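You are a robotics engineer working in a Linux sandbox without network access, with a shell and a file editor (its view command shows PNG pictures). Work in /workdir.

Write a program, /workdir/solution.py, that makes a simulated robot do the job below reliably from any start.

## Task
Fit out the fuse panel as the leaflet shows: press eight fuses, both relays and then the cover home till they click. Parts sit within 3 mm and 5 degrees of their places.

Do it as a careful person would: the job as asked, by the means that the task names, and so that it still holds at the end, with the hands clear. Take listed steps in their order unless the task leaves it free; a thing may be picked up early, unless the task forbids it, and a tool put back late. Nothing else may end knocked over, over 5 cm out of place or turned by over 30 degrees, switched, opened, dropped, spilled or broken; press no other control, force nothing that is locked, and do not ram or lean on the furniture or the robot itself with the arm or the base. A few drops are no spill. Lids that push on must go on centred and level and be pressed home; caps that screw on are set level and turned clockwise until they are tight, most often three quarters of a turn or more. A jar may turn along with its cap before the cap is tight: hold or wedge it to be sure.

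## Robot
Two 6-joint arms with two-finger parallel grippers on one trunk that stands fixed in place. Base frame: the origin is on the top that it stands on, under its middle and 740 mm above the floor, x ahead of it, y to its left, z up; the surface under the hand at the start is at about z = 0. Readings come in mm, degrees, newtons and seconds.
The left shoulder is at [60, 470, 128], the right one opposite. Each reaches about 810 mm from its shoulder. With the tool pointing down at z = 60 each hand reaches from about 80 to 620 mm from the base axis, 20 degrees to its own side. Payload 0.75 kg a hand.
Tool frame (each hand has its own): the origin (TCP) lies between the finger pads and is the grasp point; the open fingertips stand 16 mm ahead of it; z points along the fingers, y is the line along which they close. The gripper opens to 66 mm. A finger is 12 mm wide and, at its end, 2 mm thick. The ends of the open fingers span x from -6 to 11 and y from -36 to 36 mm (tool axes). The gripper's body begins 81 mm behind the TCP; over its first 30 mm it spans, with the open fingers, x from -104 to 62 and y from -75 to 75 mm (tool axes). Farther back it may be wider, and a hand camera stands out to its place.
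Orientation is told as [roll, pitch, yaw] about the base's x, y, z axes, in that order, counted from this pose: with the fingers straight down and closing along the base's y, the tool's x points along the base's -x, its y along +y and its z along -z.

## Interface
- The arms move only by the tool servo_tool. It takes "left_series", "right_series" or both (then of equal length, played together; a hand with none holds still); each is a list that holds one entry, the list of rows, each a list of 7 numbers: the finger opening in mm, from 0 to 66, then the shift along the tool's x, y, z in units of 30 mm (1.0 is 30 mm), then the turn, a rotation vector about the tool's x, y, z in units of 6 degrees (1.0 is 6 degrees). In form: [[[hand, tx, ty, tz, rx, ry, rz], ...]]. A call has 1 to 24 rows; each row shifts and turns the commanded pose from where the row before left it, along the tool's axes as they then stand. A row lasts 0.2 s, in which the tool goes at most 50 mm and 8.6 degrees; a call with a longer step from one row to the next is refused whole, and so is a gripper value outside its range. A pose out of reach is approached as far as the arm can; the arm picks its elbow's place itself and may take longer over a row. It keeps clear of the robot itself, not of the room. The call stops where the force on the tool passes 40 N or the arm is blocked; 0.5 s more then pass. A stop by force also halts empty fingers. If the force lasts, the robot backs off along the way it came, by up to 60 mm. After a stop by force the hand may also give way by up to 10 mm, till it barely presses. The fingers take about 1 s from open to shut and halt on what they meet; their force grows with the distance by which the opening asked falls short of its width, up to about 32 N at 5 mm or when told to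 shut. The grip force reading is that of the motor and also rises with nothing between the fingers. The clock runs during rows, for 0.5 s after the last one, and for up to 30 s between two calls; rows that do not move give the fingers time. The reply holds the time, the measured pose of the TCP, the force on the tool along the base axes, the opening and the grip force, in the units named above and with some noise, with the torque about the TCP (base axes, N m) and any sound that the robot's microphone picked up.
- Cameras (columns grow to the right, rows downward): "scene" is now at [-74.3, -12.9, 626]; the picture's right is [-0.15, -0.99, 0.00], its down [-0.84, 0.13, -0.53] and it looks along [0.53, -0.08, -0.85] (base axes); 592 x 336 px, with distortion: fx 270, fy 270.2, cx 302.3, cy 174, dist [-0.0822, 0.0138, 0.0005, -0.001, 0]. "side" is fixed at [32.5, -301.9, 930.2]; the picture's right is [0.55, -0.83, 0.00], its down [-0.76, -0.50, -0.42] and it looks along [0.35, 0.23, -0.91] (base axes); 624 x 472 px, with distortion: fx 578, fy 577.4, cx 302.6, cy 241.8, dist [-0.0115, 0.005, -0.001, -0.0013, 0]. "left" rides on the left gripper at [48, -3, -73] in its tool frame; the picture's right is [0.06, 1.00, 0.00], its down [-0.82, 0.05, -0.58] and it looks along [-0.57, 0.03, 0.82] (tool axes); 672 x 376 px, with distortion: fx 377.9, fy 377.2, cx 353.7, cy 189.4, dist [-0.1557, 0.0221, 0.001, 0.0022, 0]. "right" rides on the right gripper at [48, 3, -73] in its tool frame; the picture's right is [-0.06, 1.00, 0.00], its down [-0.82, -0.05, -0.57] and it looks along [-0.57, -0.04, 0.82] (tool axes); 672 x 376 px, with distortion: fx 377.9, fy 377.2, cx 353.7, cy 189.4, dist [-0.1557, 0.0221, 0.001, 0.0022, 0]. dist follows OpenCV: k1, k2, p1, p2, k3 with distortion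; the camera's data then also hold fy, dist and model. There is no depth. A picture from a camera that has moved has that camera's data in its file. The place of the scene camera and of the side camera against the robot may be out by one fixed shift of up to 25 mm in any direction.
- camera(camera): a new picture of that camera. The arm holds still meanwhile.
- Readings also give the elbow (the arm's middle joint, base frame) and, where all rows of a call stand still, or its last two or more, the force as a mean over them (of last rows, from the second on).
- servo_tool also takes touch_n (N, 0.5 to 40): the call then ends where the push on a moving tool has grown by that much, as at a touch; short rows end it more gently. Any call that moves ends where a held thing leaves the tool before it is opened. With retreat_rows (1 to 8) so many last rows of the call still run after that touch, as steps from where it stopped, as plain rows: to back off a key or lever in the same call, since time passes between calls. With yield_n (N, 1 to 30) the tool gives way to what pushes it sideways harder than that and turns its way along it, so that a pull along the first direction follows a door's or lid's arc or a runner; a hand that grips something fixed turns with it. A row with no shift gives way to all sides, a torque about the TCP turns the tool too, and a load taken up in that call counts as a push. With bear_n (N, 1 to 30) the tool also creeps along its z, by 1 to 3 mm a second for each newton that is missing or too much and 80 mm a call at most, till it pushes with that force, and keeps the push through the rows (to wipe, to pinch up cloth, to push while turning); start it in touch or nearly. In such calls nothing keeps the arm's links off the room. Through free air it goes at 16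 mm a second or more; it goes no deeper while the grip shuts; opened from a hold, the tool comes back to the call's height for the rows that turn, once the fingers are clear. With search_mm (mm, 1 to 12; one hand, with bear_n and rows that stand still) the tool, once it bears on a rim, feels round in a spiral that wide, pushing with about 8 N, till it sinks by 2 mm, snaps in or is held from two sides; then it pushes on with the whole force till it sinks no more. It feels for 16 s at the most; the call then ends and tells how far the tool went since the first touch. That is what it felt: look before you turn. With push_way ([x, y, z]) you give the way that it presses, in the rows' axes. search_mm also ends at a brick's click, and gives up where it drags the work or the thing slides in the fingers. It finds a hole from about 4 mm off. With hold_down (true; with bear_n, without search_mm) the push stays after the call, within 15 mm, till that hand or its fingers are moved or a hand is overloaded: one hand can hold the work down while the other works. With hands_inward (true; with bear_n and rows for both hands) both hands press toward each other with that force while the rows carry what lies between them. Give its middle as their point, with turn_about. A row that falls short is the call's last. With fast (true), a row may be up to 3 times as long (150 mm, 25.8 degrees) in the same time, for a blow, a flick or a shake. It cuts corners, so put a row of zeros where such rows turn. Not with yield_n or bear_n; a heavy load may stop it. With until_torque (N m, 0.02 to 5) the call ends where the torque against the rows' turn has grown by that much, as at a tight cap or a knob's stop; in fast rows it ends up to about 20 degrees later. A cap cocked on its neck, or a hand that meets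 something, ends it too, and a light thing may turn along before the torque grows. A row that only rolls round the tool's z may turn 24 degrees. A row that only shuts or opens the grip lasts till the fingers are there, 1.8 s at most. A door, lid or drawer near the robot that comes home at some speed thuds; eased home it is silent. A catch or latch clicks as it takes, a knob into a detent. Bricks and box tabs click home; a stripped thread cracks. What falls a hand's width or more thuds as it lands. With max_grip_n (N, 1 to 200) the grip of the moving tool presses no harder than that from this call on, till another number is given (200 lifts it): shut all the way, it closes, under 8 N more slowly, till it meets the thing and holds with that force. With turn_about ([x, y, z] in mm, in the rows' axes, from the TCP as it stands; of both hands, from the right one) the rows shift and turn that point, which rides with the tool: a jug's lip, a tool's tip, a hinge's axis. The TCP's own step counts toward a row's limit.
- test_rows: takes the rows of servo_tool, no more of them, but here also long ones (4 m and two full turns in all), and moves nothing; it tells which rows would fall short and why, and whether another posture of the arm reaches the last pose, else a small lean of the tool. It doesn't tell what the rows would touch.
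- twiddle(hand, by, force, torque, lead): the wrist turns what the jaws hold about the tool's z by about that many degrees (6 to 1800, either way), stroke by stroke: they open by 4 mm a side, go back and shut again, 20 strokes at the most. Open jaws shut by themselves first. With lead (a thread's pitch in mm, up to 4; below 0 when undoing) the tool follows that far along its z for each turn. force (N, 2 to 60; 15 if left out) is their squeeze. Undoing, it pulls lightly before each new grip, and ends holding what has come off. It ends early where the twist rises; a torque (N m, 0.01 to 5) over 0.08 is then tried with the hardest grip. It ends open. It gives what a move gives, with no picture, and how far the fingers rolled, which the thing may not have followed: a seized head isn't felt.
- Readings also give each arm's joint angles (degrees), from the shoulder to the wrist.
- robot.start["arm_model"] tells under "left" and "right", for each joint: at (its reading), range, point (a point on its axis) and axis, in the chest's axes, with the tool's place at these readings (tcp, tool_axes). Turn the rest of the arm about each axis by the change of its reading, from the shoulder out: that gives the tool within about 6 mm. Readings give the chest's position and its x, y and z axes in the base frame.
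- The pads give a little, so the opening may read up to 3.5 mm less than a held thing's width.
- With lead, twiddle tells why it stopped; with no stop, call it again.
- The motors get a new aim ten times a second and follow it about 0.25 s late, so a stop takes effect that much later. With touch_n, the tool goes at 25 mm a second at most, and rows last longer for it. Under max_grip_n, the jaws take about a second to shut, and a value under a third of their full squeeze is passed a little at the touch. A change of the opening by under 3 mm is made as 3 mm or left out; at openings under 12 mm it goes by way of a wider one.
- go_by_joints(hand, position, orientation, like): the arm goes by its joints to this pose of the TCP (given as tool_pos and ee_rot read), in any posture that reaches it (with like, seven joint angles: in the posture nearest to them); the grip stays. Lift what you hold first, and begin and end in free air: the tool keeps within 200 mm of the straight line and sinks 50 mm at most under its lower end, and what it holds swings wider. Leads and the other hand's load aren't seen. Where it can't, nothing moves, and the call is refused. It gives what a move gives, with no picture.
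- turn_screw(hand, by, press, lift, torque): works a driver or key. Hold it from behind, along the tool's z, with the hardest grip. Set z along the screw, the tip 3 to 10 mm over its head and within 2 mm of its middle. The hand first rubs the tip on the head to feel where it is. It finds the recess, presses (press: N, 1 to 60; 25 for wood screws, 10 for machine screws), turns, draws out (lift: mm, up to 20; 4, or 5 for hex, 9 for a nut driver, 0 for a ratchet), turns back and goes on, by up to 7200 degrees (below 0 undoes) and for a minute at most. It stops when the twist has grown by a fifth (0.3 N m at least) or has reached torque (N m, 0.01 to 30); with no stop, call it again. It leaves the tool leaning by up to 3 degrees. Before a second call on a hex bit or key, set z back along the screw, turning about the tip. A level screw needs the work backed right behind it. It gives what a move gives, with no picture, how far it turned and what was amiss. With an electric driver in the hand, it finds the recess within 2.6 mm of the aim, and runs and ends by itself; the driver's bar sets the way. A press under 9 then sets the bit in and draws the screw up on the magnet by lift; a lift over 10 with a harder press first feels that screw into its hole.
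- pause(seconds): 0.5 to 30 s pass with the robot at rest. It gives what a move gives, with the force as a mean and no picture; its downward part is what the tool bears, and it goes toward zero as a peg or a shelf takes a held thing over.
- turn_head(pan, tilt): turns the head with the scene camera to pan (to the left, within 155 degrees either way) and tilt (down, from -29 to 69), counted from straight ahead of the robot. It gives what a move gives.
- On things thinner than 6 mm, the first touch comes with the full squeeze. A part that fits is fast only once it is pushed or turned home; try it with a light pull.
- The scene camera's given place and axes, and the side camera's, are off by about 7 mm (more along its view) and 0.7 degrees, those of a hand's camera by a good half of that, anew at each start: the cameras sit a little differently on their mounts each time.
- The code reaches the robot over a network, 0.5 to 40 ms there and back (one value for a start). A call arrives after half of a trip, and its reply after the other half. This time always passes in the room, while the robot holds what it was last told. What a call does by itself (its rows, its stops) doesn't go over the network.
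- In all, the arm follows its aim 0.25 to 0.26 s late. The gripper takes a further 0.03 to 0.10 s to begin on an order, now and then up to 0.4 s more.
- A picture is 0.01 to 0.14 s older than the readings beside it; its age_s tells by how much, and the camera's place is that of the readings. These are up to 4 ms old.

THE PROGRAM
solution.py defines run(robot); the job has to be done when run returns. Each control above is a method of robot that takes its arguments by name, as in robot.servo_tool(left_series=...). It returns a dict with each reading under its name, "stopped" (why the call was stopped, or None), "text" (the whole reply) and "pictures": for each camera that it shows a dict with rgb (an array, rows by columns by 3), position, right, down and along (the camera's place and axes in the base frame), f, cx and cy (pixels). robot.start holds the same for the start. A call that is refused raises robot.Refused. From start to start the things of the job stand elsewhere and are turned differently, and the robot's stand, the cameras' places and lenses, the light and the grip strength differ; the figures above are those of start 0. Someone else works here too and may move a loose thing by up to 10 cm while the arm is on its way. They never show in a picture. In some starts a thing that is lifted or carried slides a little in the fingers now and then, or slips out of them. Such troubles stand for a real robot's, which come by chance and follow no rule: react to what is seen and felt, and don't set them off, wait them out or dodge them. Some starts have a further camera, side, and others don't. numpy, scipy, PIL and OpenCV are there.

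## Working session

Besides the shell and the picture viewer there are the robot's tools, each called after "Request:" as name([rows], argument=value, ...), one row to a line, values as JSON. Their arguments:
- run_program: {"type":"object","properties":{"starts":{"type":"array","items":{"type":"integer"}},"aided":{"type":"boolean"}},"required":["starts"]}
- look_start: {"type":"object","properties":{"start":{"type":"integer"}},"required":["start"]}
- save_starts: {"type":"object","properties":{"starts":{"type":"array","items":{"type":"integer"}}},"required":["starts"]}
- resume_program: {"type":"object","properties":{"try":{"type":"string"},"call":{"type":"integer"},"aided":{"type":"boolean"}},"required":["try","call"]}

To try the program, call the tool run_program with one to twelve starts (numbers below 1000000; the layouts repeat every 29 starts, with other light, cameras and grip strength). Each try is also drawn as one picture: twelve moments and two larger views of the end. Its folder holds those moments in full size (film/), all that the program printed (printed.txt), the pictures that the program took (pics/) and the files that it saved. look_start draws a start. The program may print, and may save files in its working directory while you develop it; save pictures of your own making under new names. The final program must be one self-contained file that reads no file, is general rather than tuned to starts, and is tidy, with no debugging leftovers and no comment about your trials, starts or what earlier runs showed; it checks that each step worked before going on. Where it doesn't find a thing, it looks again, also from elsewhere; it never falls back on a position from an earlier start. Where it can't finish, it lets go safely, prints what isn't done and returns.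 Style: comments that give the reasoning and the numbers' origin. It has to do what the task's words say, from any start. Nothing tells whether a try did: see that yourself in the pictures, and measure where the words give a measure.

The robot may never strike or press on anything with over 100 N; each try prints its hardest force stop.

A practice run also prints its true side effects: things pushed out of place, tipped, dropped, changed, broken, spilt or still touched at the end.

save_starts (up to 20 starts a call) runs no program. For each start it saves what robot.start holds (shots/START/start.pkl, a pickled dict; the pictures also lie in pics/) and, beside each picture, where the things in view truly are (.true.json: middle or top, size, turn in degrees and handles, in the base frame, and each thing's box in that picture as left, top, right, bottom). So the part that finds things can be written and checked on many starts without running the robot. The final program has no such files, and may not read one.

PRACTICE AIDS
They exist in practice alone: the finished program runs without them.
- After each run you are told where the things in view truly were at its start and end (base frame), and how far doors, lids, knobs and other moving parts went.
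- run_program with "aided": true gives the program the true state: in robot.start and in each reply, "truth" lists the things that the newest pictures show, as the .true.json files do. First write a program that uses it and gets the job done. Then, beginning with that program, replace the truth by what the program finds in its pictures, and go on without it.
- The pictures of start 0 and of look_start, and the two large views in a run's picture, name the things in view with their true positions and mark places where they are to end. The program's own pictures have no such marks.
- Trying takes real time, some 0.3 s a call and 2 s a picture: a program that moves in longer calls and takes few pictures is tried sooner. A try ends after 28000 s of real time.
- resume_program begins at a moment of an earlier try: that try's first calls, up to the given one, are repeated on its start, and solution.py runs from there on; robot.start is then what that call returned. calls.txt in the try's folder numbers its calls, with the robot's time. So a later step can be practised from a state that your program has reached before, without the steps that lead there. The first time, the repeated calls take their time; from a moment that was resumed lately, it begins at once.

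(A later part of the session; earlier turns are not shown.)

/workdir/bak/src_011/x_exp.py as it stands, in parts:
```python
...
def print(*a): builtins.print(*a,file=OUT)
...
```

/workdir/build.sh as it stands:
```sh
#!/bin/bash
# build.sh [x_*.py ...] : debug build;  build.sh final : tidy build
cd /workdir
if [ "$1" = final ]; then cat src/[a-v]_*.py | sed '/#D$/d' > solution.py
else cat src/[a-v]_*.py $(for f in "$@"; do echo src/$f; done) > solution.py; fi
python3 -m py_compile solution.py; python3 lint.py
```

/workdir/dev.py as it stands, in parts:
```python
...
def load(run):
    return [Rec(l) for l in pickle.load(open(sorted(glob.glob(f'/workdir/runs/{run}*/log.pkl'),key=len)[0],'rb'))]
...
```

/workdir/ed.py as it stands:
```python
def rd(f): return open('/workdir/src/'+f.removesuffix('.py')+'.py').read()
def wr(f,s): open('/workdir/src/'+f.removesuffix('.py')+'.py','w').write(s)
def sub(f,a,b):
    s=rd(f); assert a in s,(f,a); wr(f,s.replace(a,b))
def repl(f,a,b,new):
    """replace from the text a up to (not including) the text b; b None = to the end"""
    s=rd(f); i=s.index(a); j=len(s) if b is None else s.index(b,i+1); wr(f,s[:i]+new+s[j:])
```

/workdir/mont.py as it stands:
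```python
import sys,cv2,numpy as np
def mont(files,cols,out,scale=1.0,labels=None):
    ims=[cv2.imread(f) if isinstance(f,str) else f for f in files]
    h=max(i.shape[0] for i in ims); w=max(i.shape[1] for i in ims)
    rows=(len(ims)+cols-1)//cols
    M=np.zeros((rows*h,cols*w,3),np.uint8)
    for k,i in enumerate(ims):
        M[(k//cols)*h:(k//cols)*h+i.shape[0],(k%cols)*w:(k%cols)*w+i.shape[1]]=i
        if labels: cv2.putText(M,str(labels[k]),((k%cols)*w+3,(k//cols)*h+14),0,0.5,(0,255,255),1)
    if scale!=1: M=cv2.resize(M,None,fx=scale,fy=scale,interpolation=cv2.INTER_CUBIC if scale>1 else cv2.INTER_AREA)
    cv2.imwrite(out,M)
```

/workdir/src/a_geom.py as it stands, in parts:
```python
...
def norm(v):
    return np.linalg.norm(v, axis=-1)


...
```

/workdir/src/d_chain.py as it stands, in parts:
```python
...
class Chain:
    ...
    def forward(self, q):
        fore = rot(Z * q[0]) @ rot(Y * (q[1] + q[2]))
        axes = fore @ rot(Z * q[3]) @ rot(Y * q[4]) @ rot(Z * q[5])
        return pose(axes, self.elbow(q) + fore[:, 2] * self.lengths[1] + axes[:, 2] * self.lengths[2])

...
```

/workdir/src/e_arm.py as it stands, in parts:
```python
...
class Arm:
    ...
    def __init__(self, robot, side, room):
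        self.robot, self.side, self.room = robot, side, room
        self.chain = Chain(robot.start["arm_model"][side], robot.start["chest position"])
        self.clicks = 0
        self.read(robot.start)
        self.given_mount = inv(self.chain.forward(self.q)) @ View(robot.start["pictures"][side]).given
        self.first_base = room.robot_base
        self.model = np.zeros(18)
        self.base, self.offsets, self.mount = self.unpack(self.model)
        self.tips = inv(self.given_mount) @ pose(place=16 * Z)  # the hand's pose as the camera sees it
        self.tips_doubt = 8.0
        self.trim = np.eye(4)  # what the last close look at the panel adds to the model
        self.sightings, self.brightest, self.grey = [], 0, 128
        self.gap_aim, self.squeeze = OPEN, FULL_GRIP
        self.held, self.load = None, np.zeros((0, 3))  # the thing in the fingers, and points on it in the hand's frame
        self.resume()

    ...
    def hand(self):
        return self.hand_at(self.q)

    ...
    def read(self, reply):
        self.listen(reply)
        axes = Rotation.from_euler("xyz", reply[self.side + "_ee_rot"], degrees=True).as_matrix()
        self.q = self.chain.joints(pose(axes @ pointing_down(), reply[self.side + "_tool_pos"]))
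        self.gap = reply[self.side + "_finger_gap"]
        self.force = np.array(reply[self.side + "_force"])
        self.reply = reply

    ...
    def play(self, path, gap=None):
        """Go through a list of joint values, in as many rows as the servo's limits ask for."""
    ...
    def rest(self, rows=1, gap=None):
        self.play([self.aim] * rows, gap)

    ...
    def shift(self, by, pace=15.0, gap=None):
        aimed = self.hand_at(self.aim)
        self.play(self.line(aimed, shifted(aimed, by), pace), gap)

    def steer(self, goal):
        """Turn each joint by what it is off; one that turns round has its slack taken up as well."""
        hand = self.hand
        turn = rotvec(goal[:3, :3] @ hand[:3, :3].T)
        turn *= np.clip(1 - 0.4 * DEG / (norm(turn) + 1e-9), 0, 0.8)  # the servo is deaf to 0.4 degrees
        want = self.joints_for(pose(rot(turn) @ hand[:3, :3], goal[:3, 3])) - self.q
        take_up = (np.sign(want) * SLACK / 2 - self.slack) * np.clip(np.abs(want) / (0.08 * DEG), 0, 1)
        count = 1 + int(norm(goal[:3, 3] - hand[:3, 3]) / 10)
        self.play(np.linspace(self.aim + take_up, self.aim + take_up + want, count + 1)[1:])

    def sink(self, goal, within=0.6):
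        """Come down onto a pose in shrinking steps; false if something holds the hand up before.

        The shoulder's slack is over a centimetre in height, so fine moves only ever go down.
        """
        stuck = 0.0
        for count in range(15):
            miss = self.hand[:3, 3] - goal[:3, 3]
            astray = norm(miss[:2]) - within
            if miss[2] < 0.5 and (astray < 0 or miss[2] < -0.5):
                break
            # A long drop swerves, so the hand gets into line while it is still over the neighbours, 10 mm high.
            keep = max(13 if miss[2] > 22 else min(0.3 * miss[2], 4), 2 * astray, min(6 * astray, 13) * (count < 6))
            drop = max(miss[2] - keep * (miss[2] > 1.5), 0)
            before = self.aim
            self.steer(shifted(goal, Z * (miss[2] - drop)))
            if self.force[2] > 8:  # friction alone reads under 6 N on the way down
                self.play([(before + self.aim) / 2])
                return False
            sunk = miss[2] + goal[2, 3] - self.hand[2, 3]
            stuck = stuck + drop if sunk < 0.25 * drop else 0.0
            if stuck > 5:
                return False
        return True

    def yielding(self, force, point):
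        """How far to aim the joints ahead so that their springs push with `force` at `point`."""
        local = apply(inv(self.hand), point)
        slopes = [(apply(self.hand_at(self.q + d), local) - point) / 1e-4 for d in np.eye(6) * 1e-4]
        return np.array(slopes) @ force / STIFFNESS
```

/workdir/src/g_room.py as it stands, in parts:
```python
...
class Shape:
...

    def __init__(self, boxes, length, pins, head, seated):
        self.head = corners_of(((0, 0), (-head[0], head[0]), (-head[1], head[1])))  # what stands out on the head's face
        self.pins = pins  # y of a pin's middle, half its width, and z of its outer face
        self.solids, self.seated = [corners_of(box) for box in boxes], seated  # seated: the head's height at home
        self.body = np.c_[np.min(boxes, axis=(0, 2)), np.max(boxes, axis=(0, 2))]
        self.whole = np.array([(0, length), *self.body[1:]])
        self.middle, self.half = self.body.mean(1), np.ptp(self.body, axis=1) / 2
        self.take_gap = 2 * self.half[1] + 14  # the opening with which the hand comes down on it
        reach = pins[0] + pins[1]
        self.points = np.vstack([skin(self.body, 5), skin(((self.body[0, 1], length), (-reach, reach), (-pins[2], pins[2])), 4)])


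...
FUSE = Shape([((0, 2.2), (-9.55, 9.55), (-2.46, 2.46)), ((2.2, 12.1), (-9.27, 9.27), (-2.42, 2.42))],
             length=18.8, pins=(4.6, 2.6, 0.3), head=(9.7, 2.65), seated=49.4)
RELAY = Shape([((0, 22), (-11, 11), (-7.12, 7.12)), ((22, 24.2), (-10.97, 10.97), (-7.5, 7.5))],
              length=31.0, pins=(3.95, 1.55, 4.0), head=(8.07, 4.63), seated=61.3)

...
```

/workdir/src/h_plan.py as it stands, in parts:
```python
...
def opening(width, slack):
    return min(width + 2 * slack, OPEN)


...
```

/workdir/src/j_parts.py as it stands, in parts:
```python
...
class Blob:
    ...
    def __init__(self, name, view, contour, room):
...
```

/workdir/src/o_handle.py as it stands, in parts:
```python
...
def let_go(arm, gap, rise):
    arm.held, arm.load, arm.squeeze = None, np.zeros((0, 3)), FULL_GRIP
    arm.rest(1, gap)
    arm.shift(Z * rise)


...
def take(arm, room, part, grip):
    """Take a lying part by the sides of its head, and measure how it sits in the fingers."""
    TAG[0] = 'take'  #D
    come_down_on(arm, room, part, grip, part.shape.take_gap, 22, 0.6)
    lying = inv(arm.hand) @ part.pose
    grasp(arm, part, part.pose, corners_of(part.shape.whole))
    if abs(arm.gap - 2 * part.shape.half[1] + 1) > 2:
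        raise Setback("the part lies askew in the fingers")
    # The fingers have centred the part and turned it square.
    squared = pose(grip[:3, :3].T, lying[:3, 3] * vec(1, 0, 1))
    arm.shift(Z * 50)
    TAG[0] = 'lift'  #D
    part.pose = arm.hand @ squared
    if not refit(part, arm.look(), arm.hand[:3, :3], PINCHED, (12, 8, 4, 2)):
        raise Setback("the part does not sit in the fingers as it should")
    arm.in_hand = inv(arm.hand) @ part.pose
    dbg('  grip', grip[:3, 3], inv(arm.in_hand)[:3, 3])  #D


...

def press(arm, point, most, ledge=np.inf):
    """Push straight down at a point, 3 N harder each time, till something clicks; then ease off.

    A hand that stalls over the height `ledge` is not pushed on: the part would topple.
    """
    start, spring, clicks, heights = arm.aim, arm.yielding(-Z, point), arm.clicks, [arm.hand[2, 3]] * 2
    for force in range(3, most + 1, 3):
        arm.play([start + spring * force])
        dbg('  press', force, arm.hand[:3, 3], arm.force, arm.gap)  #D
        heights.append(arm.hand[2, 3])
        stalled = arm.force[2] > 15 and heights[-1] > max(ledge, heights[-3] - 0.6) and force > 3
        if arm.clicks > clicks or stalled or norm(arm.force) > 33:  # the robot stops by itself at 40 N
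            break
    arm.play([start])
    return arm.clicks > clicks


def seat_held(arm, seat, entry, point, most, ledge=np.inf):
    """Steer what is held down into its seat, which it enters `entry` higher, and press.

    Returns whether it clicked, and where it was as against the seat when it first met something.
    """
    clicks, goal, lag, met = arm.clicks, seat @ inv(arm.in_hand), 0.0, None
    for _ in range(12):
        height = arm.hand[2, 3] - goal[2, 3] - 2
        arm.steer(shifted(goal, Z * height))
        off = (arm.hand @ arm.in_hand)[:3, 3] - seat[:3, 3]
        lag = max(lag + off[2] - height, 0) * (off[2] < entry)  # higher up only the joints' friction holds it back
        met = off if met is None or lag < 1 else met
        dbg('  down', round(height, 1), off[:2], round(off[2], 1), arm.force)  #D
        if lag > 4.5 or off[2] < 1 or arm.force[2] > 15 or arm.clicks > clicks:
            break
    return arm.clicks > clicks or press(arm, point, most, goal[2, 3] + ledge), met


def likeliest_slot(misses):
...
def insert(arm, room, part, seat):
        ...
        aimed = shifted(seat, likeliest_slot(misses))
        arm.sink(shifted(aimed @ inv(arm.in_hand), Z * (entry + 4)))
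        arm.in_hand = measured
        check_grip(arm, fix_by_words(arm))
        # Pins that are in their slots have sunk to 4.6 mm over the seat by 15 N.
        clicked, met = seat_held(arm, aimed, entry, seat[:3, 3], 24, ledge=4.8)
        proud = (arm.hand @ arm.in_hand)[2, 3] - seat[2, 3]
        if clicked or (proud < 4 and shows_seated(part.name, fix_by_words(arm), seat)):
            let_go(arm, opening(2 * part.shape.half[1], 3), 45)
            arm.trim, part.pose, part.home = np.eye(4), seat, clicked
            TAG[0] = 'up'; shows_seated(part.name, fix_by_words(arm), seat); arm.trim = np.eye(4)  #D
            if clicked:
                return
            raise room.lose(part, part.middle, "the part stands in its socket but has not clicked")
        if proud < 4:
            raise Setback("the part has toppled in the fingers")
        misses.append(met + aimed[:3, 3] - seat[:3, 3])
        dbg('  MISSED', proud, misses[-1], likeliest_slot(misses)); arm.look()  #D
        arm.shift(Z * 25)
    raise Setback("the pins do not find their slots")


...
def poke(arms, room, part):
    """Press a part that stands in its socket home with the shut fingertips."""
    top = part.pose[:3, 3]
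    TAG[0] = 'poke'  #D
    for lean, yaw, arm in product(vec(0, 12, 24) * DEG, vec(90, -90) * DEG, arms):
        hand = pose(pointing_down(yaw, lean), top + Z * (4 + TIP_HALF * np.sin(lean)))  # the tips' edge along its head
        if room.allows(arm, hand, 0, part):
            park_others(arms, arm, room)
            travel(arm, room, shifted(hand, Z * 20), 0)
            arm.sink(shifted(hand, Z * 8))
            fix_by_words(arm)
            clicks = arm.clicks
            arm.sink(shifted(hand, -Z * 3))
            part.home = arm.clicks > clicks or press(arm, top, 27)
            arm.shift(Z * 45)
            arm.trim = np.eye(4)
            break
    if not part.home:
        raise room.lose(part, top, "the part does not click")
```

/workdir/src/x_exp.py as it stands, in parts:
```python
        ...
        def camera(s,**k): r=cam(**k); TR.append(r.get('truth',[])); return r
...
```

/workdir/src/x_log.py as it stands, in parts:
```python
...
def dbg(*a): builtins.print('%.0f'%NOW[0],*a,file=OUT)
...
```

```bash
cd /workdir && cat >> src/x_log.py <<'E'
TRUTH=[[]]; _listen=Arm.listen
def ls(R,r):
    _listen(R,r); TRUTH[0]=r.get('truth') or TRUTH[0]
Arm.listen=ls
def true_at(x,y):
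    """offset and tilt of whatever truly stands in the socket x,y"""
    py=min((-10,-60,-110,-160),key=lambda c:abs(c+ROOM[0].robot_base[1,3]))
    T=[(vec(*t['centre'])-(355+x,py+y,46 if y==-68 else 58 if x==0 else 40),t) for t in TRUTH[0]]
    T=[(d,t) for d,t in T if norm(d[:2])<10 and -5<d[2]<25 and (('cover' in t['name'])==(x==0))]
    return None if not T else (T[0][0],T[0][1]['tilt'],abs(T[0][1]['yaw'])-90,T[0][1]['name'].split()[0])
ROOM=[None]; SEAT=[None]; _insert=insert; _rd2=Arm.read
def insert(arm,room,part,seat):
    ROOM[0]=room; SEAT[0]=seat[:2,3]
    try: _insert(arm,room,part,seat)
    finally: SEAT[0]=None
def rd2(R,r):
    _rd2(R,r)
    if SEAT[0] is not None and true_at(*SEAT[0]): dbg('     true',*true_at(*SEAT[0])[:3],'hand',R.hand[:3,3],'roll %.1f'%(np.arcsin(R.hand[2,1])/DEG),'gap',R.gap)
Arm.read=rd2
_withdraw=Job.withdraw
def wd(job):
    _withdraw(job); ROOM[0]=job.room; TRUTH[0]=job.robot.camera(camera='scene').get('truth')
    if not TRUTH[0]: return
    bad=[]; worst=[0,0]
    for n,x,y in SOCKETS+[('clear',0,0)]:
        t=true_at(x,y); dbg('FINAL',n,x,y,t)
        if t is None or t[3]!=n or norm(t[0])>2.5 or t[1]>4 or abs(t[2])>4: bad.append((n,x,y,t))
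        else: worst=np.maximum(worst,(norm(t[0]),t[1]))
    print('VERDICT',bad or 'ok',worst)
Job.withdraw=wd
E
cat > src/x_rel.py <<'E'
SOCKETS[:]=SOCKETS[8:]
Job.close=lambda job:None
E
./build.sh x_log.py x_rel.py
```

```text
ATTR? arm __dict__ 2142
ATTR? room __dict__ 2144
```

Request:
run_program(starts=[106,64,105,34], aided=true)

```text
start 106: the program ran to its end; ended at 377 s after 269 calls; force stops 0; side effects: none; picture: runs/030_start106/film.png
truly, at the start (base frame, mm): red blade fuse middle [150.0, -316.0, 3.0], turned 161.0 degrees; blue blade fuse middle [417.0, -374.0, 3.0], turned 94.0 degrees; orange blade fuse middle [346.0, -372.0, 3.0], turned 71.0 degrees; green blade fuse middle [148.0, -43.0, 3.0], turned -102.0 degrees; brown blade fuse middle [131.0, -199.0, 3.0], turned 50.0 degrees; yellow blade fuse middle [94.0, -118.0, 3.0], turned 73.0 degrees; red blade fuse middle [222.0, 58.0, 3.0], turned 70.0 degrees; blue blade fuse middle [192.0, -9.0, 3.0], turned -75.0 degrees; relay middle [165.0, -91.0, 8.0], turned -109.0 degrees; relay middle [354.0, -193.0, 12.0], turned 17.0 degrees; clear panel cover middle [369.0, 129.0, 28.0], turned -13.0 degrees; food mill bowl middle [377.0, 565.0, 66.0], turned -90.0 degrees; bearing sleeve middle [410.0, 360.0, 32.0], turned -90.0 degrees; white blade fuse middle [263.0, -281.0, 18.0], turned -90.0 degrees; purple blade fuse middle [335.0, -239.0, 18.0], turned -90.0 degrees; fuse holder middle [355.0, -260.0, 9.0], turned -90.0 degrees
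truly, at the end (base frame, mm): red blade fuse middle [150.0, -316.0, 3.0], turned 161.0 degrees; blue blade fuse middle [417.0, -374.0, 3.0], turned 94.0 degrees; orange blade fuse middle [346.0, -372.0, 3.0], turned 71.0 degrees; green blade fuse middle [148.0, -43.0, 3.0], turned -102.0 degrees; brown blade fuse middle [131.0, -199.0, 3.0], turned 50.0 degrees; yellow blade fuse middle [94.0, -118.0, 3.0], turned 73.0 degrees; red blade fuse middle [222.0, 58.0, 3.0], turned 70.0 degrees; blue blade fuse middle [192.0, -9.0, 3.0], turned -75.0 degrees; relay middle [385.0, -128.0, 47.0], turned 90.0 degrees; relay middle [338.0, -129.0, 47.0], turned 90.0 degrees; clear panel cover middle [369.0, 129.0, 28.0], turned -13.0 degrees; food mill bowl middle [377.0, 565.0, 66.0], turned -90.0 degrees; small pumpkin roll middle [265.0, -520.0, 37.0], turned -90.0 degrees; sugared slate board middle [265.0, -520.0, 4.0], turned -90.0 degrees; mill paddle middle [325.0, 325.0, 62.0], turned -90.0 degrees; bearing sleeve middle [410.0, 360.0, 32.0], turned -90.0 degrees
VERDICT [('relay', -17.0, -68, (array([ 0., -1.,  1.]), 5, 0.0, 'relay')), ('clear', 0, 0, None)] [1. 3.]

start 64: the program ran to its end; ended at 377 s after 250 calls; force stops 0; side effects: none; picture: runs/030_start64/film.png
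truly, at the start (base frame, mm): red blade fuse middle [460.0, -105.0, 3.0], turned 139.0 degrees; blue blade fuse middle [350.0, -305.0, 3.0], turned -170.0 degrees; orange blade fuse middle [433.0, -301.0, 3.0], turned -18.0 degrees; green blade fuse middle [389.0, -322.0, 3.0], turned -24.0 degrees; brown blade fuse middle [199.0, -189.0, 3.0], turned 135.0 degrees; yellow blade fuse middle [511.0, -230.0, 3.0], turned 105.0 degrees; red blade fuse middle [231.0, 32.0, 3.0], turned 83.0 degrees; blue blade fuse middle [451.0, 14.0, 3.0], turned 2.0 degrees; relay middle [549.0, -335.0, 8.0], turned -127.0 degrees; relay middle [169.0, -66.0, 8.0], turned 101.0 degrees; clear panel cover middle [375.0, 190.0, 28.0], turned -6.0 degrees; white blade fuse middle [263.0, -231.0, 18.0], turned -90.0 degrees; purple blade fuse middle [335.0, -189.0, 18.0], turned -90.0 degrees; fuse holder middle [355.0, -210.0, 9.0], turned -90.0 degrees; leaflet middle [628.0, 15.0, 133.0], turned -92.0 degrees; small pumpkin roll middle [265.0, -470.0, 37.0], turned -90.0 degrees
truly, at the end (base frame, mm): red blade fuse middle [460.0, -105.0, 3.0], turned 139.0 degrees; blue blade fuse middle [350.0, -305.0, 3.0], turned -170.0 degrees; orange blade fuse middle [433.0, -301.0, 3.0], turned -18.0 degrees; green blade fuse middle [389.0, -322.0, 3.0], turned -24.0 degrees; brown blade fuse middle [199.0, -189.0, 3.0], turned 135.0 degrees; yellow blade fuse middle [511.0, -230.0, 3.0], turned 105.0 degrees; red blade fuse middle [231.0, 32.0, 3.0], turned 83.0 degrees; blue blade fuse middle [451.0, 14.0, 3.0], turned 2.0 degrees; relay middle [385.0, -78.0, 47.0], turned 90.0 degrees; relay middle [338.0, -78.0, 47.0], turned 90.0 degrees; clear panel cover middle [375.0, 190.0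, 28.0], turned -6.0 degrees; small pumpkin roll middle [265.0, -470.0, 37.0], turned -90.0 degrees; mill paddle middle [325.0, 375.0, 62.0], turned -90.0 degrees; food mill bowl middle [377.0, 615.0, 66.0], turned -90.0 degrees; sugared slate board middle [265.0, -470.0, 4.0], turned -90.0 degrees; bearing sleeve middle [410.0, 410.0, 32.0], turned -90.0 degrees
VERDICT [('clear', 0, 0, None)] [1. 1.]

start 105: the program ran to its end; ended at 631 s after 388 calls; force stops 0; side effects: none; picture: runs/030_start105/film.png
truly, at the start (base frame, mm): red blade fuse middle [333.0, -194.0, 3.0], turned 151.0 degrees; blue blade fuse middle [242.0, -54.0, 3.0], turned 40.0 degrees; orange blade fuse middle [246.0, 11.0, 3.0], turned -62.0 degrees; green blade fuse middle [468.0, -60.0, 3.0], turned -71.0 degrees; brown blade fuse middle [487.0, -137.0, 3.0], turned -24.0 degrees; yellow blade fuse middle [441.0, -138.0, 3.0], turned 46.0 degrees; red blade fuse middle [251.0, -344.0, 3.0], turned 36.0 degrees; blue blade fuse middle [244.0, -176.0, 3.0], turned -29.0 degrees; relay middle [473.0, -14.0, 8.0], turned 164.0 degrees; relay middle [446.0, 44.0, 13.0], turned -47.0 degrees; clear panel cover middle [346.0, 157.0, 28.0], turned 9.0 degrees; purple blade fuse middle [335.0, -239.0, 18.0], turned -90.0 degrees; fuse holder middle [355.0, -260.0, 9.0], turned -90.0 degrees; white blade fuse middle [263.0, -281.0, 18.0], turned -90.0 degrees; brass crank nut middle [410.0, 290.0, 16.0], turned -90.0 degrees; mill paddle middle [325.0, 325.0, 62.0], turned -90.0 degrees
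truly, at the end (base frame, mm): red blade fuse middle [333.0, -194.0, 3.0], turned 151.0 degrees; blue blade fuse middle [248.0, -50.0, 3.0], turned 41.0 degrees; orange blade fuse middle [246.0, 11.0, 3.0], turned -62.0 degrees; green blade fuse middle [468.0, -60.0, 3.0], turned -71.0 degrees; brown blade fuse middle [487.0, -137.0, 3.0], turned -24.0 degrees; yellow blade fuse middle [441.0, -138.0, 3.0], turned 46.0 degrees; red blade fuse middle [251.0, -344.0, 3.0], turned 36.0 degrees; blue blade fuse middle [244.0, -176.0, 3.0], turned -29.0 degrees; relay middle [385.0, -128.0, 47.0], turned 90.0 degrees; relay middle [338.0, -129.0, 47.0], turned 90.0 degrees; clear panel cover middle [346.0, 157.0, 28.0], turned 9.0 degrees; food mill bowl middle [377.0, 565.0, 66.0], turned -90.0 degrees; small pumpkin roll middle [265.0, -520.0, 37.0], turned -90.0 degrees; sugared slate board middle [265.0, -520.0, 4.0], turned -90.0 degrees; mill paddle middle [325.0, 325.0, 62.0], turned -90.0 degrees; bearing sleeve middle [410.0, 360.0, 32.0], turned -90.0 degrees
Setback: the fingers landed on something
Setback: the part is no longer there
Setback: the fingers landed on something
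Setback: the part is no longer there
Setback: the fingers landed on something
VERDICT [('relay', -17.0, -68, (array([ 0., -1.,  1.]), 5, 0.0, 'relay')), ('clear', 0, 0, None)] [1. 1.]

start 34: the program ran to its end; ended at 401 s after 265 calls; force stops 0; side effects: none; picture: runs/030_start34/film.png
truly, at the start (base frame, mm): red blade fuse middle [438.0, -338.0, 3.0], turned -128.0 degrees; blue blade fuse middle [479.0, -86.0, 3.0], turned -62.0 degrees; orange blade fuse middle [247.0, -102.0, 3.0], turned -10.0 degrees; green blade fuse middle [112.0, -129.0, 3.0], turned -57.0 degrees; brown blade fuse middle [139.0, -88.0, 3.0], turned -16.0 degrees; yellow blade fuse middle [456.0, -195.0, 3.0], turned -14.0 degrees; red blade fuse middle [197.0, -324.0, 3.0], turned -147.0 degrees; blue blade fuse middle [108.0, -269.0, 3.0], turned 107.0 degrees; relay middle [487.0, -347.0, 8.0], turned 38.0 degrees; relay middle [217.0, -148.0, 8.0], turned -91.0 degrees; clear panel cover middle [362.0, 141.0, 28.0], turned -6.0 degrees; food mill bowl middle [377.0, 565.0, 66.0], turned -90.0 degrees; bearing sleeve middle [410.0, 360.0, 32.0], turned -90.0 degrees; white blade fuse middle [263.0, -281.0, 18.0], turned -90.0 degrees; purple blade fuse middle [335.0, -239.0, 18.0], turned -90.0 degrees; thumb nut middle [465.0, 365.0, 16.0], turned -90.0 degrees
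truly, at the end (base frame, mm): red blade fuse middle [438.0, -338.0, 3.0], turned -128.0 degrees; blue blade fuse middle [479.0, -86.0, 3.0], turned -62.0 degrees; orange blade fuse middle [247.0, -102.0, 3.0], turned -10.0 degrees; green blade fuse middle [112.0, -129.0, 3.0], turned -57.0 degrees; brown blade fuse middle [139.0, -88.0, 3.0], turned -16.0 degrees; yellow blade fuse middle [456.0, -195.0, 3.0], turned -14.0 degrees; red blade fuse middle [197.0, -324.0, 3.0], turned -147.0 degrees; blue blade fuse middle [108.0, -269.0, 3.0], turned 107.0 degrees; relay middle [385.0, -128.0, 46.0], turned 90.0 degrees; relay middle [338.0, -128.0, 47.0], turned 90.0 degrees; clear panel cover middle [362.0, 141.0, 28.0], turned -6.0 degrees; small pumpkin roll middle [265.0, -520.0, 37.0], turned -90.0 degrees; food mill bowl middle [377.0, 565.0, 66.0], turned -90.0 degrees; sugared slate board middle [265.0, -520.0, 4.0], turned -90.0 degrees; mill paddle middle [325.0, 325.0, 62.0], turned -90.0 degrees; bearing sleeve middle [410.0, 360.0, 32.0], turned -90.0 degrees
Setback: the fingers shut on nothing
VERDICT [('clear', 0, 0, None)] [1. 1.]
```

```bash
cd /workdir && for s in 106 105; do echo == $s; grep -B42 "RESULT relay -17" runs/030_start$s/out.txt | grep -v " down \| press " | cut -c1-130; done; grep -c true runs/030_start64/out.txt
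```

```text
== 106
352      true [1. 1. 6.] 2 1.0 hand [-13.48 -67.37  61.  ] roll -0.1 gap 21.3
352      true [1. 1. 6.] 2 1.0 hand [-13.58 -67.26  61.  ] roll 0.0 gap 21.3
352   MISSED 7.705048512269585 [0.31 1.52 8.75] [ 0.   -0.25  0.  ]
353      true [-2. -7. 14.] 3 1.0 hand [-16.5  -75.01  68.56] roll 1.7 gap 21.3
354      true [ 0. -1. 16.] 2 1.0 hand [-13.67 -68.68  70.4 ] roll 0.9 gap 21.3
355      true [ 1.  2. 15.] 2 1.0 hand [-12.89 -66.4   69.49] roll -0.0 gap 21.3
356      true [ 0. -1. 13.] 2 1.0 hand [-14.04 -69.04  67.04] roll 0.4 gap 21.3
356      true [ 0. -1. 13.] 2 1.0 hand [-13.92 -69.22  67.46] roll 0.1 gap 21.3
357      true [ 1.  0. 13.] 2 1.0 hand [-13.39 -67.89  67.89] roll -0.0 gap 21.3
358      true [ 1.  0. 13.] 2 1.0 hand [-13.39 -67.72  67.29] roll -0.1 gap 21.3
358      true [ 1.  0. 13.] 2 1.0 hand [-13.51 -67.81  67.17] roll 0.1 gap 21.3
358   fix 12 [ 0.09  0.11  0.08 -0.05 -0.02  0.11]
358   head 1.0 [-0.01 -0.31]
359      true [ 0. -1. 11.] 2 1.0 hand [-13.93 -69.37  65.45] roll 0.2 gap 21.3
360      true [ 0. -1.  9.] 2 1.0 hand [-14.36 -68.85  63.62] roll 0.3 gap 21.3
361      true [ 0. -1.  8.] 2 1.0 hand [-13.56 -68.79  62.02] roll 0.5 gap 21.3
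362      true [0. 0. 7.] 2 1.0 hand [-13.8  -67.92  61.48] roll 0.0 gap 21.3
362      true [0. 1. 6.] 1 1.0 hand [-13.8  -67.66  60.59] roll 0.1 gap 21.3
363      true [0. 1. 6.] 2 1.0 hand [-13.8  -67.43  60.19] roll 0.0 gap 21.3
364      true [0. 1. 6.] 2 1.0 hand [-13.81 -67.41  60.19] roll -0.1 gap 21.3
364      true [0. 1. 5.] 2 1.0 hand [-13.8  -67.25  59.89] roll -0.1 gap 21.3
365      true [0. 1. 4.] 2 1.0 hand [-13.72 -67.16  58.08] roll 0.2 gap 21.3
366      true [0. 1. 2.] 2 1.0 hand [-13.57 -67.79  56.34] roll 0.2 gap 21.3
367 heard snap
367      true [0. 0. 1.] 2 1.0 hand [-13.79 -68.11  54.91] roll 0.3 gap 21.3
367      true [0. 0. 1.] 2 1.0 hand [-13.89 -68.11  54.81] roll 0.3 gap 21.3
368      true [0. 0. 1.] 1 0.0 hand [-14.29 -68.58  53.43] roll 0.1 gap 28.3
369      true [ 0. -1.  1.] 5 0.0 hand [-16.71 -72.58  84.35] roll 1.8 gap 28.3
369   fix 10 [0.7  1.04 0.94 0.29 0.1  0.13]
369   head 1.0 [2.39 0.03]
369 RESULT relay -17.0 -68
== 105
580 take relay [-169.46   89.64    7.5 ] right 45
596   refit take [0.99 1.  ] [-1.14 -2.27 -0.83 -0.05 -0.45  0.51]
600   sunk [ 0.2  -0.2   0.24] [-2.5 -5.2  2.2]
601   gap 21.4
602   refit lift [1. 1.] [-0.07 -0.05  0.13  0.21 -0.02  0.01]
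602   grip [9.54 0.   0.04] [9.12 0.05 0.35]
609      true [ 0.  0. 23.] 1 1.0 hand [-17.94 -67.17  76.73] roll 0.3 gap 21.4
610      true [ 1. -1. 22.] 1 1.0 hand [-17.04 -67.63  75.43] roll 0.3 gap 21.4
610   fix 11 [0.23 1.03 0.89 0.23 0.03 0.01]
611      true [ 0. -1. 17.] 1 0.0 hand [-17.06 -68.71  69.41] roll 0.2 gap 21.4
611      true [ 0.  0. 14.] 1 0.0 hand [-17.46 -68.02  67.  ] roll 0.2 gap 21.4
612      true [ 0.  0. 13.] 1 0.0 hand [-17.76 -67.89  66.  ] roll 0.1 gap 21.4
612   fix 12 [-0.13  0.17  0.35  0.11  0.01  0.08]
612   head 1.0 [-0.01 -0.04]
613      true [ 0.  0. 11.] 1 0.0 hand [-17.5  -67.77  63.57] roll -0.0 gap 21.4
614      true [0. 0. 8.] 1 0.0 hand [-17.18 -68.27  60.03] roll -0.0 gap 21.4
614      true [0. 0. 7.] 0 0.0 hand [-17.26 -68.08  59.14] roll 0.0 gap 21.4
615      true [0. 1. 6.] 0 0.0 hand [-17.24 -67.82  58.64] roll -0.0 gap 21.4
616      true [0. 1. 6.] 0 0.0 hand [-17.41 -67.24  58.06] roll -0.0 gap 21.4
616      true [0. 1. 5.] 0 0.0 hand [-17.46 -67.17  57.89] roll -0.1 gap 21.4
617      true [0. 1. 5.] 0 0.0 hand [-17.46 -67.17  57.59] roll -0.1 gap 21.4
618      true [0. 1. 3.] 0 0.0 hand [-17.37 -67.09  55.87] roll 0.1 gap 21.4
618      true [0. 1. 2.] 0 0.0 hand [-17.17 -66.91  54.77] roll 0.2 gap 21.4
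619      true [0. 1. 2.] 0 0.0 hand [-17.09 -67.1   54.46] roll 0.1 gap 21.4
620 heard snap
620      true [0. 0. 0.] 0 0.0 hand [-17.   -68.07  52.94] roll 0.1 gap 21.4
621      true [0. 0. 0.] 0 0.0 hand [-17.03 -68.01  52.73] roll 0.0 gap 21.4
622      true [0. 0. 0.] 0 0.0 hand [-16.59 -70.87  50.89] roll 0.3 gap 28.6
623      true [ 0. -1.  1.] 5 0.0 hand [-17.45 -74.85  84.07] roll 1.7 gap 28.3
623   fix 11 [0.02 1.03 1.59 0.28 0.1  0.02]
623   head 1.0 [ 2.45 -0.26]
623 RESULT relay -17.0 -68
47
```

```bash
cd /workdir && cat > st3.py <<'E'
from dev import *
# lag aim-q per joint in free air near the panel, by the way the joint last moved
R={}
for run in ('030_start106','030_start64','030_start105','030_start34','028_start66','028_start100','028_start87','028_start112'):
    mv=[l for l in load(run) if l['kind']=='mv']
    for side in ('right','left'):
        m=[l for l in mv if l['side']==side]
        for a,b in zip(m,m[1:]):
            if norm(b['hand'][:2,3])<110 and b['hand'][2,3]>63 and b['hand'][2,3]<120 and b['tag'] in('ins','up'):
                for j in range(6):
                    d=(b['q']-a['q'])[j]/DEG
                    if abs(d)>0.15: R.setdefault((side,j,d>0),[]).append((b['aim']-b['q'])[j]/DEG)
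for k in sorted(R): print(k,len(R[k]),np.percentile(R[k],(5,25,50,75,95)))
m=[l for l in load('030_start105') if l['kind']=='mv' and 611<l['t']<624]
for l in m: print('%.1f'%l['t'],l['hand'][:3,3],'q',l['q']/DEG,'lag',(l['aim']-l['q'])/DEG,l['F'])
E
python3 st3.py
```

```text
('left', 0, np.False_) 7 [-0.15  0.02  0.07  0.1   0.25]
('left', 0, np.True_) 2 [0.07 0.07 0.07 0.07 0.08]
('left', 1, np.False_) 5 [-2.03 -1.89 -1.82 -0.67 -0.62]
('left', 1, np.True_) 8 [-0.74 -0.63 -0.53 -0.34 -0.29]
('left', 2, np.False_) 7 [-1.12 -0.84 -0.6  -0.39 -0.17]
('left', 2, np.True_) 8 [-0.32 -0.11  0.31  0.45  0.61]
('left', 3, np.False_) 3 [-0.26 -0.21 -0.14 -0.01  0.1 ]
('left', 3, np.True_) 10 [0.15 0.26 0.56 0.68 0.82]
('left', 4, np.False_) 8 [-0.45 -0.34 -0.24 -0.05  0.11]
('left', 4, np.True_) 4 [-0.42 -0.06  0.33  0.57  0.6 ]
('left', 5, np.False_) 12 [-0.56 -0.42 -0.11  0.14  0.33]
('left', 5, np.True_) 5 [-0.34  0.03  0.32  0.35  0.44]
('right', 0, np.False_) 65 [-0.42 -0.29 -0.13 -0.01  0.13]
('right', 0, np.True_) 83 [-0.21 -0.01  0.13  0.25  0.4 ]
('right', 1, np.False_) 65 [-2.   -1.76 -1.47 -1.03 -0.01]
('right', 1, np.True_) 211 [-0.62 -0.37 -0.25 -0.07  0.16]
('right', 2, np.False_) 147 [-1.69 -1.03 -0.82 -0.54  0.25]
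('right', 2, np.True_) 123 [-0.45 -0.15  0.    0.28  0.53]
('right', 3, np.False_) 213 [-0.89 -0.62 -0.44 -0.22  0.05]
('right', 3, np.True_) 65 [-0.53 -0.3  -0.03  0.1   0.39]
('right', 4, np.False_) 205 [-0.62 -0.39 -0.17  0.    0.28]
('right', 4, np.True_) 77 [-0.56 -0.01  0.21  0.42  0.72]
('right', 5, np.False_) 108 [-0.57 -0.33 -0.05  0.1   0.5 ]
('right', 5, np.True_) 219 [-0.44 -0.01  0.15  0.43  0.86]
611.3 [-17.46 -68.02  67.  ] q [ 69.77  14.17 114.   -59.61  51.72 -76.04] lag [ 0.08 -0.01 -0.03 -0.71 -0.14  0.66] [-0.2  1.   3.4]
612.0 [-17.76 -67.89  66.  ] q [ 69.78  14.2  114.19 -59.82  51.46 -75.82] lag [-0.    0.09 -0.16 -0.64  0.01  0.65] [-0.1  1.5  3. ]
612.8 [-17.5  -67.77  63.57] q [ 69.77  14.47 114.29 -60.1   51.2  -75.47] lag [ 0.02  0.16 -0.26 -0.59  0.24  0.73] [-0.6  1.6  2.6]
613.5 [-17.18 -68.27  60.03] q [ 69.85  15.07 114.33 -60.61  51.32 -74.3 ] lag [-0.01 -0.12 -0.28 -0.31  0.15  0.05] [-0.4 -1.2  2.3]
614.2 [-17.26 -68.08  59.14] q [ 69.9   15.19 114.42 -60.9   51.24 -74.07] lag [-0.02  0.01 -0.29 -0.25  0.08  0.22] [ 0.4 -2.6  3.9]
614.9 [-17.24 -67.82  58.64] q [ 69.95  15.33 114.38 -61.04  51.3  -73.73] lag [-0.06  0.12 -0.14 -0.36 -0.14  0.28] [-1.3 -2.   4.7]
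615.6 [-17.41 -67.24  58.06] q [ 70.07  15.47 114.43 -61.41  51.27 -73.34] lag [-0.17  0.18 -0.02 -0.26 -0.31  0.31] [-1.7 -1.8  6.9]
616.4 [-17.46 -67.17  57.89] q [ 70.18  15.52 114.6  -61.92  51.26 -72.84] lag [-0.57  0.28  0.03  0.06 -0.52  0.12] [-2.9  1.3  9.6]
617.1 [-17.46 -67.17  57.59] q [ 70.17  15.54 114.63 -61.97  51.2  -72.71] lag [-0.56  0.74  0.19  0.3  -0.5  -0.01] [-2.5  0.4 12. ]
617.8 [-17.37 -67.09  55.87] q [ 70.15  15.8  114.59 -62.01  51.14 -72.76] lag [-0.54  0.97  0.42  0.53 -0.49  0.04] [-1.4  0.3 15.5]
618.5 [-17.17 -66.91  54.77] q [ 70.14  15.99 114.57 -62.13  51.08 -72.64] lag [-0.53  1.26  0.64  0.84 -0.47 -0.07] [-2.5  0.1 19. ]
619.2 [-17.09 -67.1   54.46] q [ 70.07  15.97 114.6  -62.04  50.97 -72.67] lag [-0.46  1.76  0.81  0.95 -0.41 -0.04] [-3.9 -2.  23.5]
619.9 [-17.   -68.07  52.94] q [ 70.04  16.11 114.75 -62.19  50.95 -72.27] lag [-0.43  2.1   0.85  1.29 -0.43 -0.44] [-1.   0.9 24.8]
620.6 [-17.03 -68.01  52.73] q [ 69.95  16.06 114.76 -61.98  50.76 -72.51] lag [-0.34 -0.26 -0.14  0.12 -0.01 -0.21] [0.  4.9 3.9]
621.5 [-16.59 -70.87  50.89] q [ 69.71  16.01 115.18 -62.02  50.58 -72.49] lag [-0.1  -0.21 -0.56  0.16  0.17 -0.23] [1.5 5.5 1.4]
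622.8 [-17.45 -74.85  84.07] q [ 69.48  11.79 113.21 -56.65  54.3  -81.3 ] lag [ 0.13 -1.05 -1.54  0.17  0.78 -0.05] [ 0.2  0.5 -4.3]
623.7 [-18.07 -73.5  105.08] q [ 69.48   9.84 111.47 -54.48  56.7  -84.83] lag [ 0.12 -1.03 -1.48  0.06  0.53 -0.09] [ 0.7 -0.5 -5.4]
```

```bash
cd /workdir && python3 - <<'E'
from ed import *
sub('e_arm','''        self.gap_aim, self.squeeze = OPEN, FULL_GRIP
''','''        self.gap_aim, self.squeeze = OPEN, FULL_GRIP
        self.sag = np.zeros(6)  # how far the joints' aims have to lead just to bear the arm's weight
''')
sub('e_arm','''    def steer(self, goal):''','''    def rise(self, height):
        """Go up, the first 20 mm by the shoulder alone.

        Told to go straight up, the elbow would start while the shoulder still takes up its slack.
        The hand would swerve by 7 mm, and tip over a part that stands between its fingers.
        """
        lever = norm((self.chain.forward(self.q)[:3, 3] - self.chain.shoulder)[:2])
        turn = vec(0, 20 / lever + SLACK[1] / 2 + self.slack[1], 0, 0, 0, 0)
        self.play(np.linspace(self.aim, self.aim - turn, 4)[1:])
        if height > 20:
            self.shift(Z * (height - 20))

    def relax(self):
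        """Take the strain out of the joints, so that the hand does not jump when it comes free."""
        self.play([self.q + self.sag])
        self.slack = np.zeros(6)

    def steer(self, goal):''')
sub('e_arm','''            if stuck > 5:
                return False
        return True
''','''            if stuck > 5:
                return False
        self.sag = self.aim - self.q - self.slack
        return True
''')
sub('o_handle','''    arm.rest(1, gap)
    arm.shift(Z * rise)
''','''    arm.rest(1, gap)
    arm.rise(rise)
''')
sub('o_handle','''    arm.play([start])
    return arm.clicks > clicks
''','''    arm.relax()
    return arm.clicks > clicks
''')
sub('o_handle','''            break
    return arm.clicks > clicks or press(arm, point, most, goal[2, 3] + ledge), met
''','''            break
    return press(arm, point, most, clicks, goal[2, 3] + ledge), met
''')
sub('o_handle','''def press(arm, point, most, ledge=np.inf):
    """Push straight down at a point, 3 N harder each time, till something clicks; then ease off.
''','''def press(arm, point, most, clicks, ledge=np.inf):
    """Push straight down at a point, 3 N harder each time, till more clicks than that are heard; then ease off.
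''')
sub('o_handle','''    start, spring, clicks, heights = arm.aim, arm.yielding(-Z, point), arm.clicks, [arm.hand[2, 3]] * 2
    for force in range(3, most + 1, 3):
        arm.play([start + spring * force])
''','''    start, spring, heights = arm.aim, arm.yielding(-Z, point), [arm.hand[2, 3]] * 2
    for force in range(3, most + 1, 3):
        if arm.clicks > clicks:
            break
        arm.play([start + spring * force])
''')
sub('o_handle','''        if arm.clicks > clicks or stalled or norm(arm.force) > 33:''','''        if stalled or norm(arm.force) > 33:''')
sub('o_handle','''            part.home = arm.clicks > clicks or press(arm, top, 27)
            arm.shift(Z * 45)
''','''            part.home = press(arm, top, 27, clicks)
            arm.rise(45)
''')
sub('o_handle','''            let_go(arm, opening(2 * part.shape.half[1], 3), 45)''','''            let_go(arm, part.shape.leave_gap, 40)''')
sub('o_handle','''        arm.shift(Z * 25)
''','''        arm.rise(20)
''')
sub('p_cover','''        arm.shift(Z * 50)
''','''        arm.rise(45)
''')
sub('g_room','''    def __init__(self, boxes, length, pins, head, seated):''','''    def __init__(self, boxes, length, pins, head, seated, leeway):''')
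sub('g_room','''comes down on it
''','''comes down on it
        self.leave_gap = 2 * self.half[1] + leeway  # in the socket it leaves the fingers midway to the next part
''')
sub('g_room','seated=49.4)','seated=49.4, leeway=9)')
sub('g_room','seated=61.3)','seated=61.3, leeway=15)')
E
cat > src/x_rel.py <<'E'
SOCKETS[:]=[SOCKETS[k] for k in (0,1,4,8,9)]
Job.close=lambda job:None
E
./build.sh x_log.py x_rel.py; cat > st4.py <<'E'
import glob,re,sys,numpy as np
np.set_printoptions(precision=1,suppress=True,linewidth=200)
def nums(s): return [float(x) for x in re.findall(r'-?\d+\.?\d*(?:e-?\d+)?',s)]
# per insertion: hand's way after the click (dx,dy,dz against the click), true offset and tilt, head as seen
for run in sys.argv[1:]:
  for d in sorted(glob.glob('runs/%s*'%run)):
    L=open(d+'/out.txt').read().splitlines(); print(d[5:])
    for i,l in enumerate(L):
        if ' RESULT ' in l and 'cover' not in l and 'poked' not in l:
            j=max(k for k in range(i) if 'heard snap' in L[k]); T=[nums(x) for x in L[j:i] if ' true ' in x]
            h=np.array([t[6:9] for t in T]); hd=[nums(x)[1:] for x in L[j:i] if ' head ' in x]
            print('  %-18s'%l.split('RESULT ')[1],' '.join('%.1f,%.1f,%.0f'%tuple(x) for x in (h-h[0])[1:5]),'| tilt',[int(t[4]) for t in T[:5]],[int(x) for x in T[-1][1:4]],hd[-1:])
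E
```

```text
ATTR? arm __dict__ 2164
ATTR? room __dict__ 2166
```

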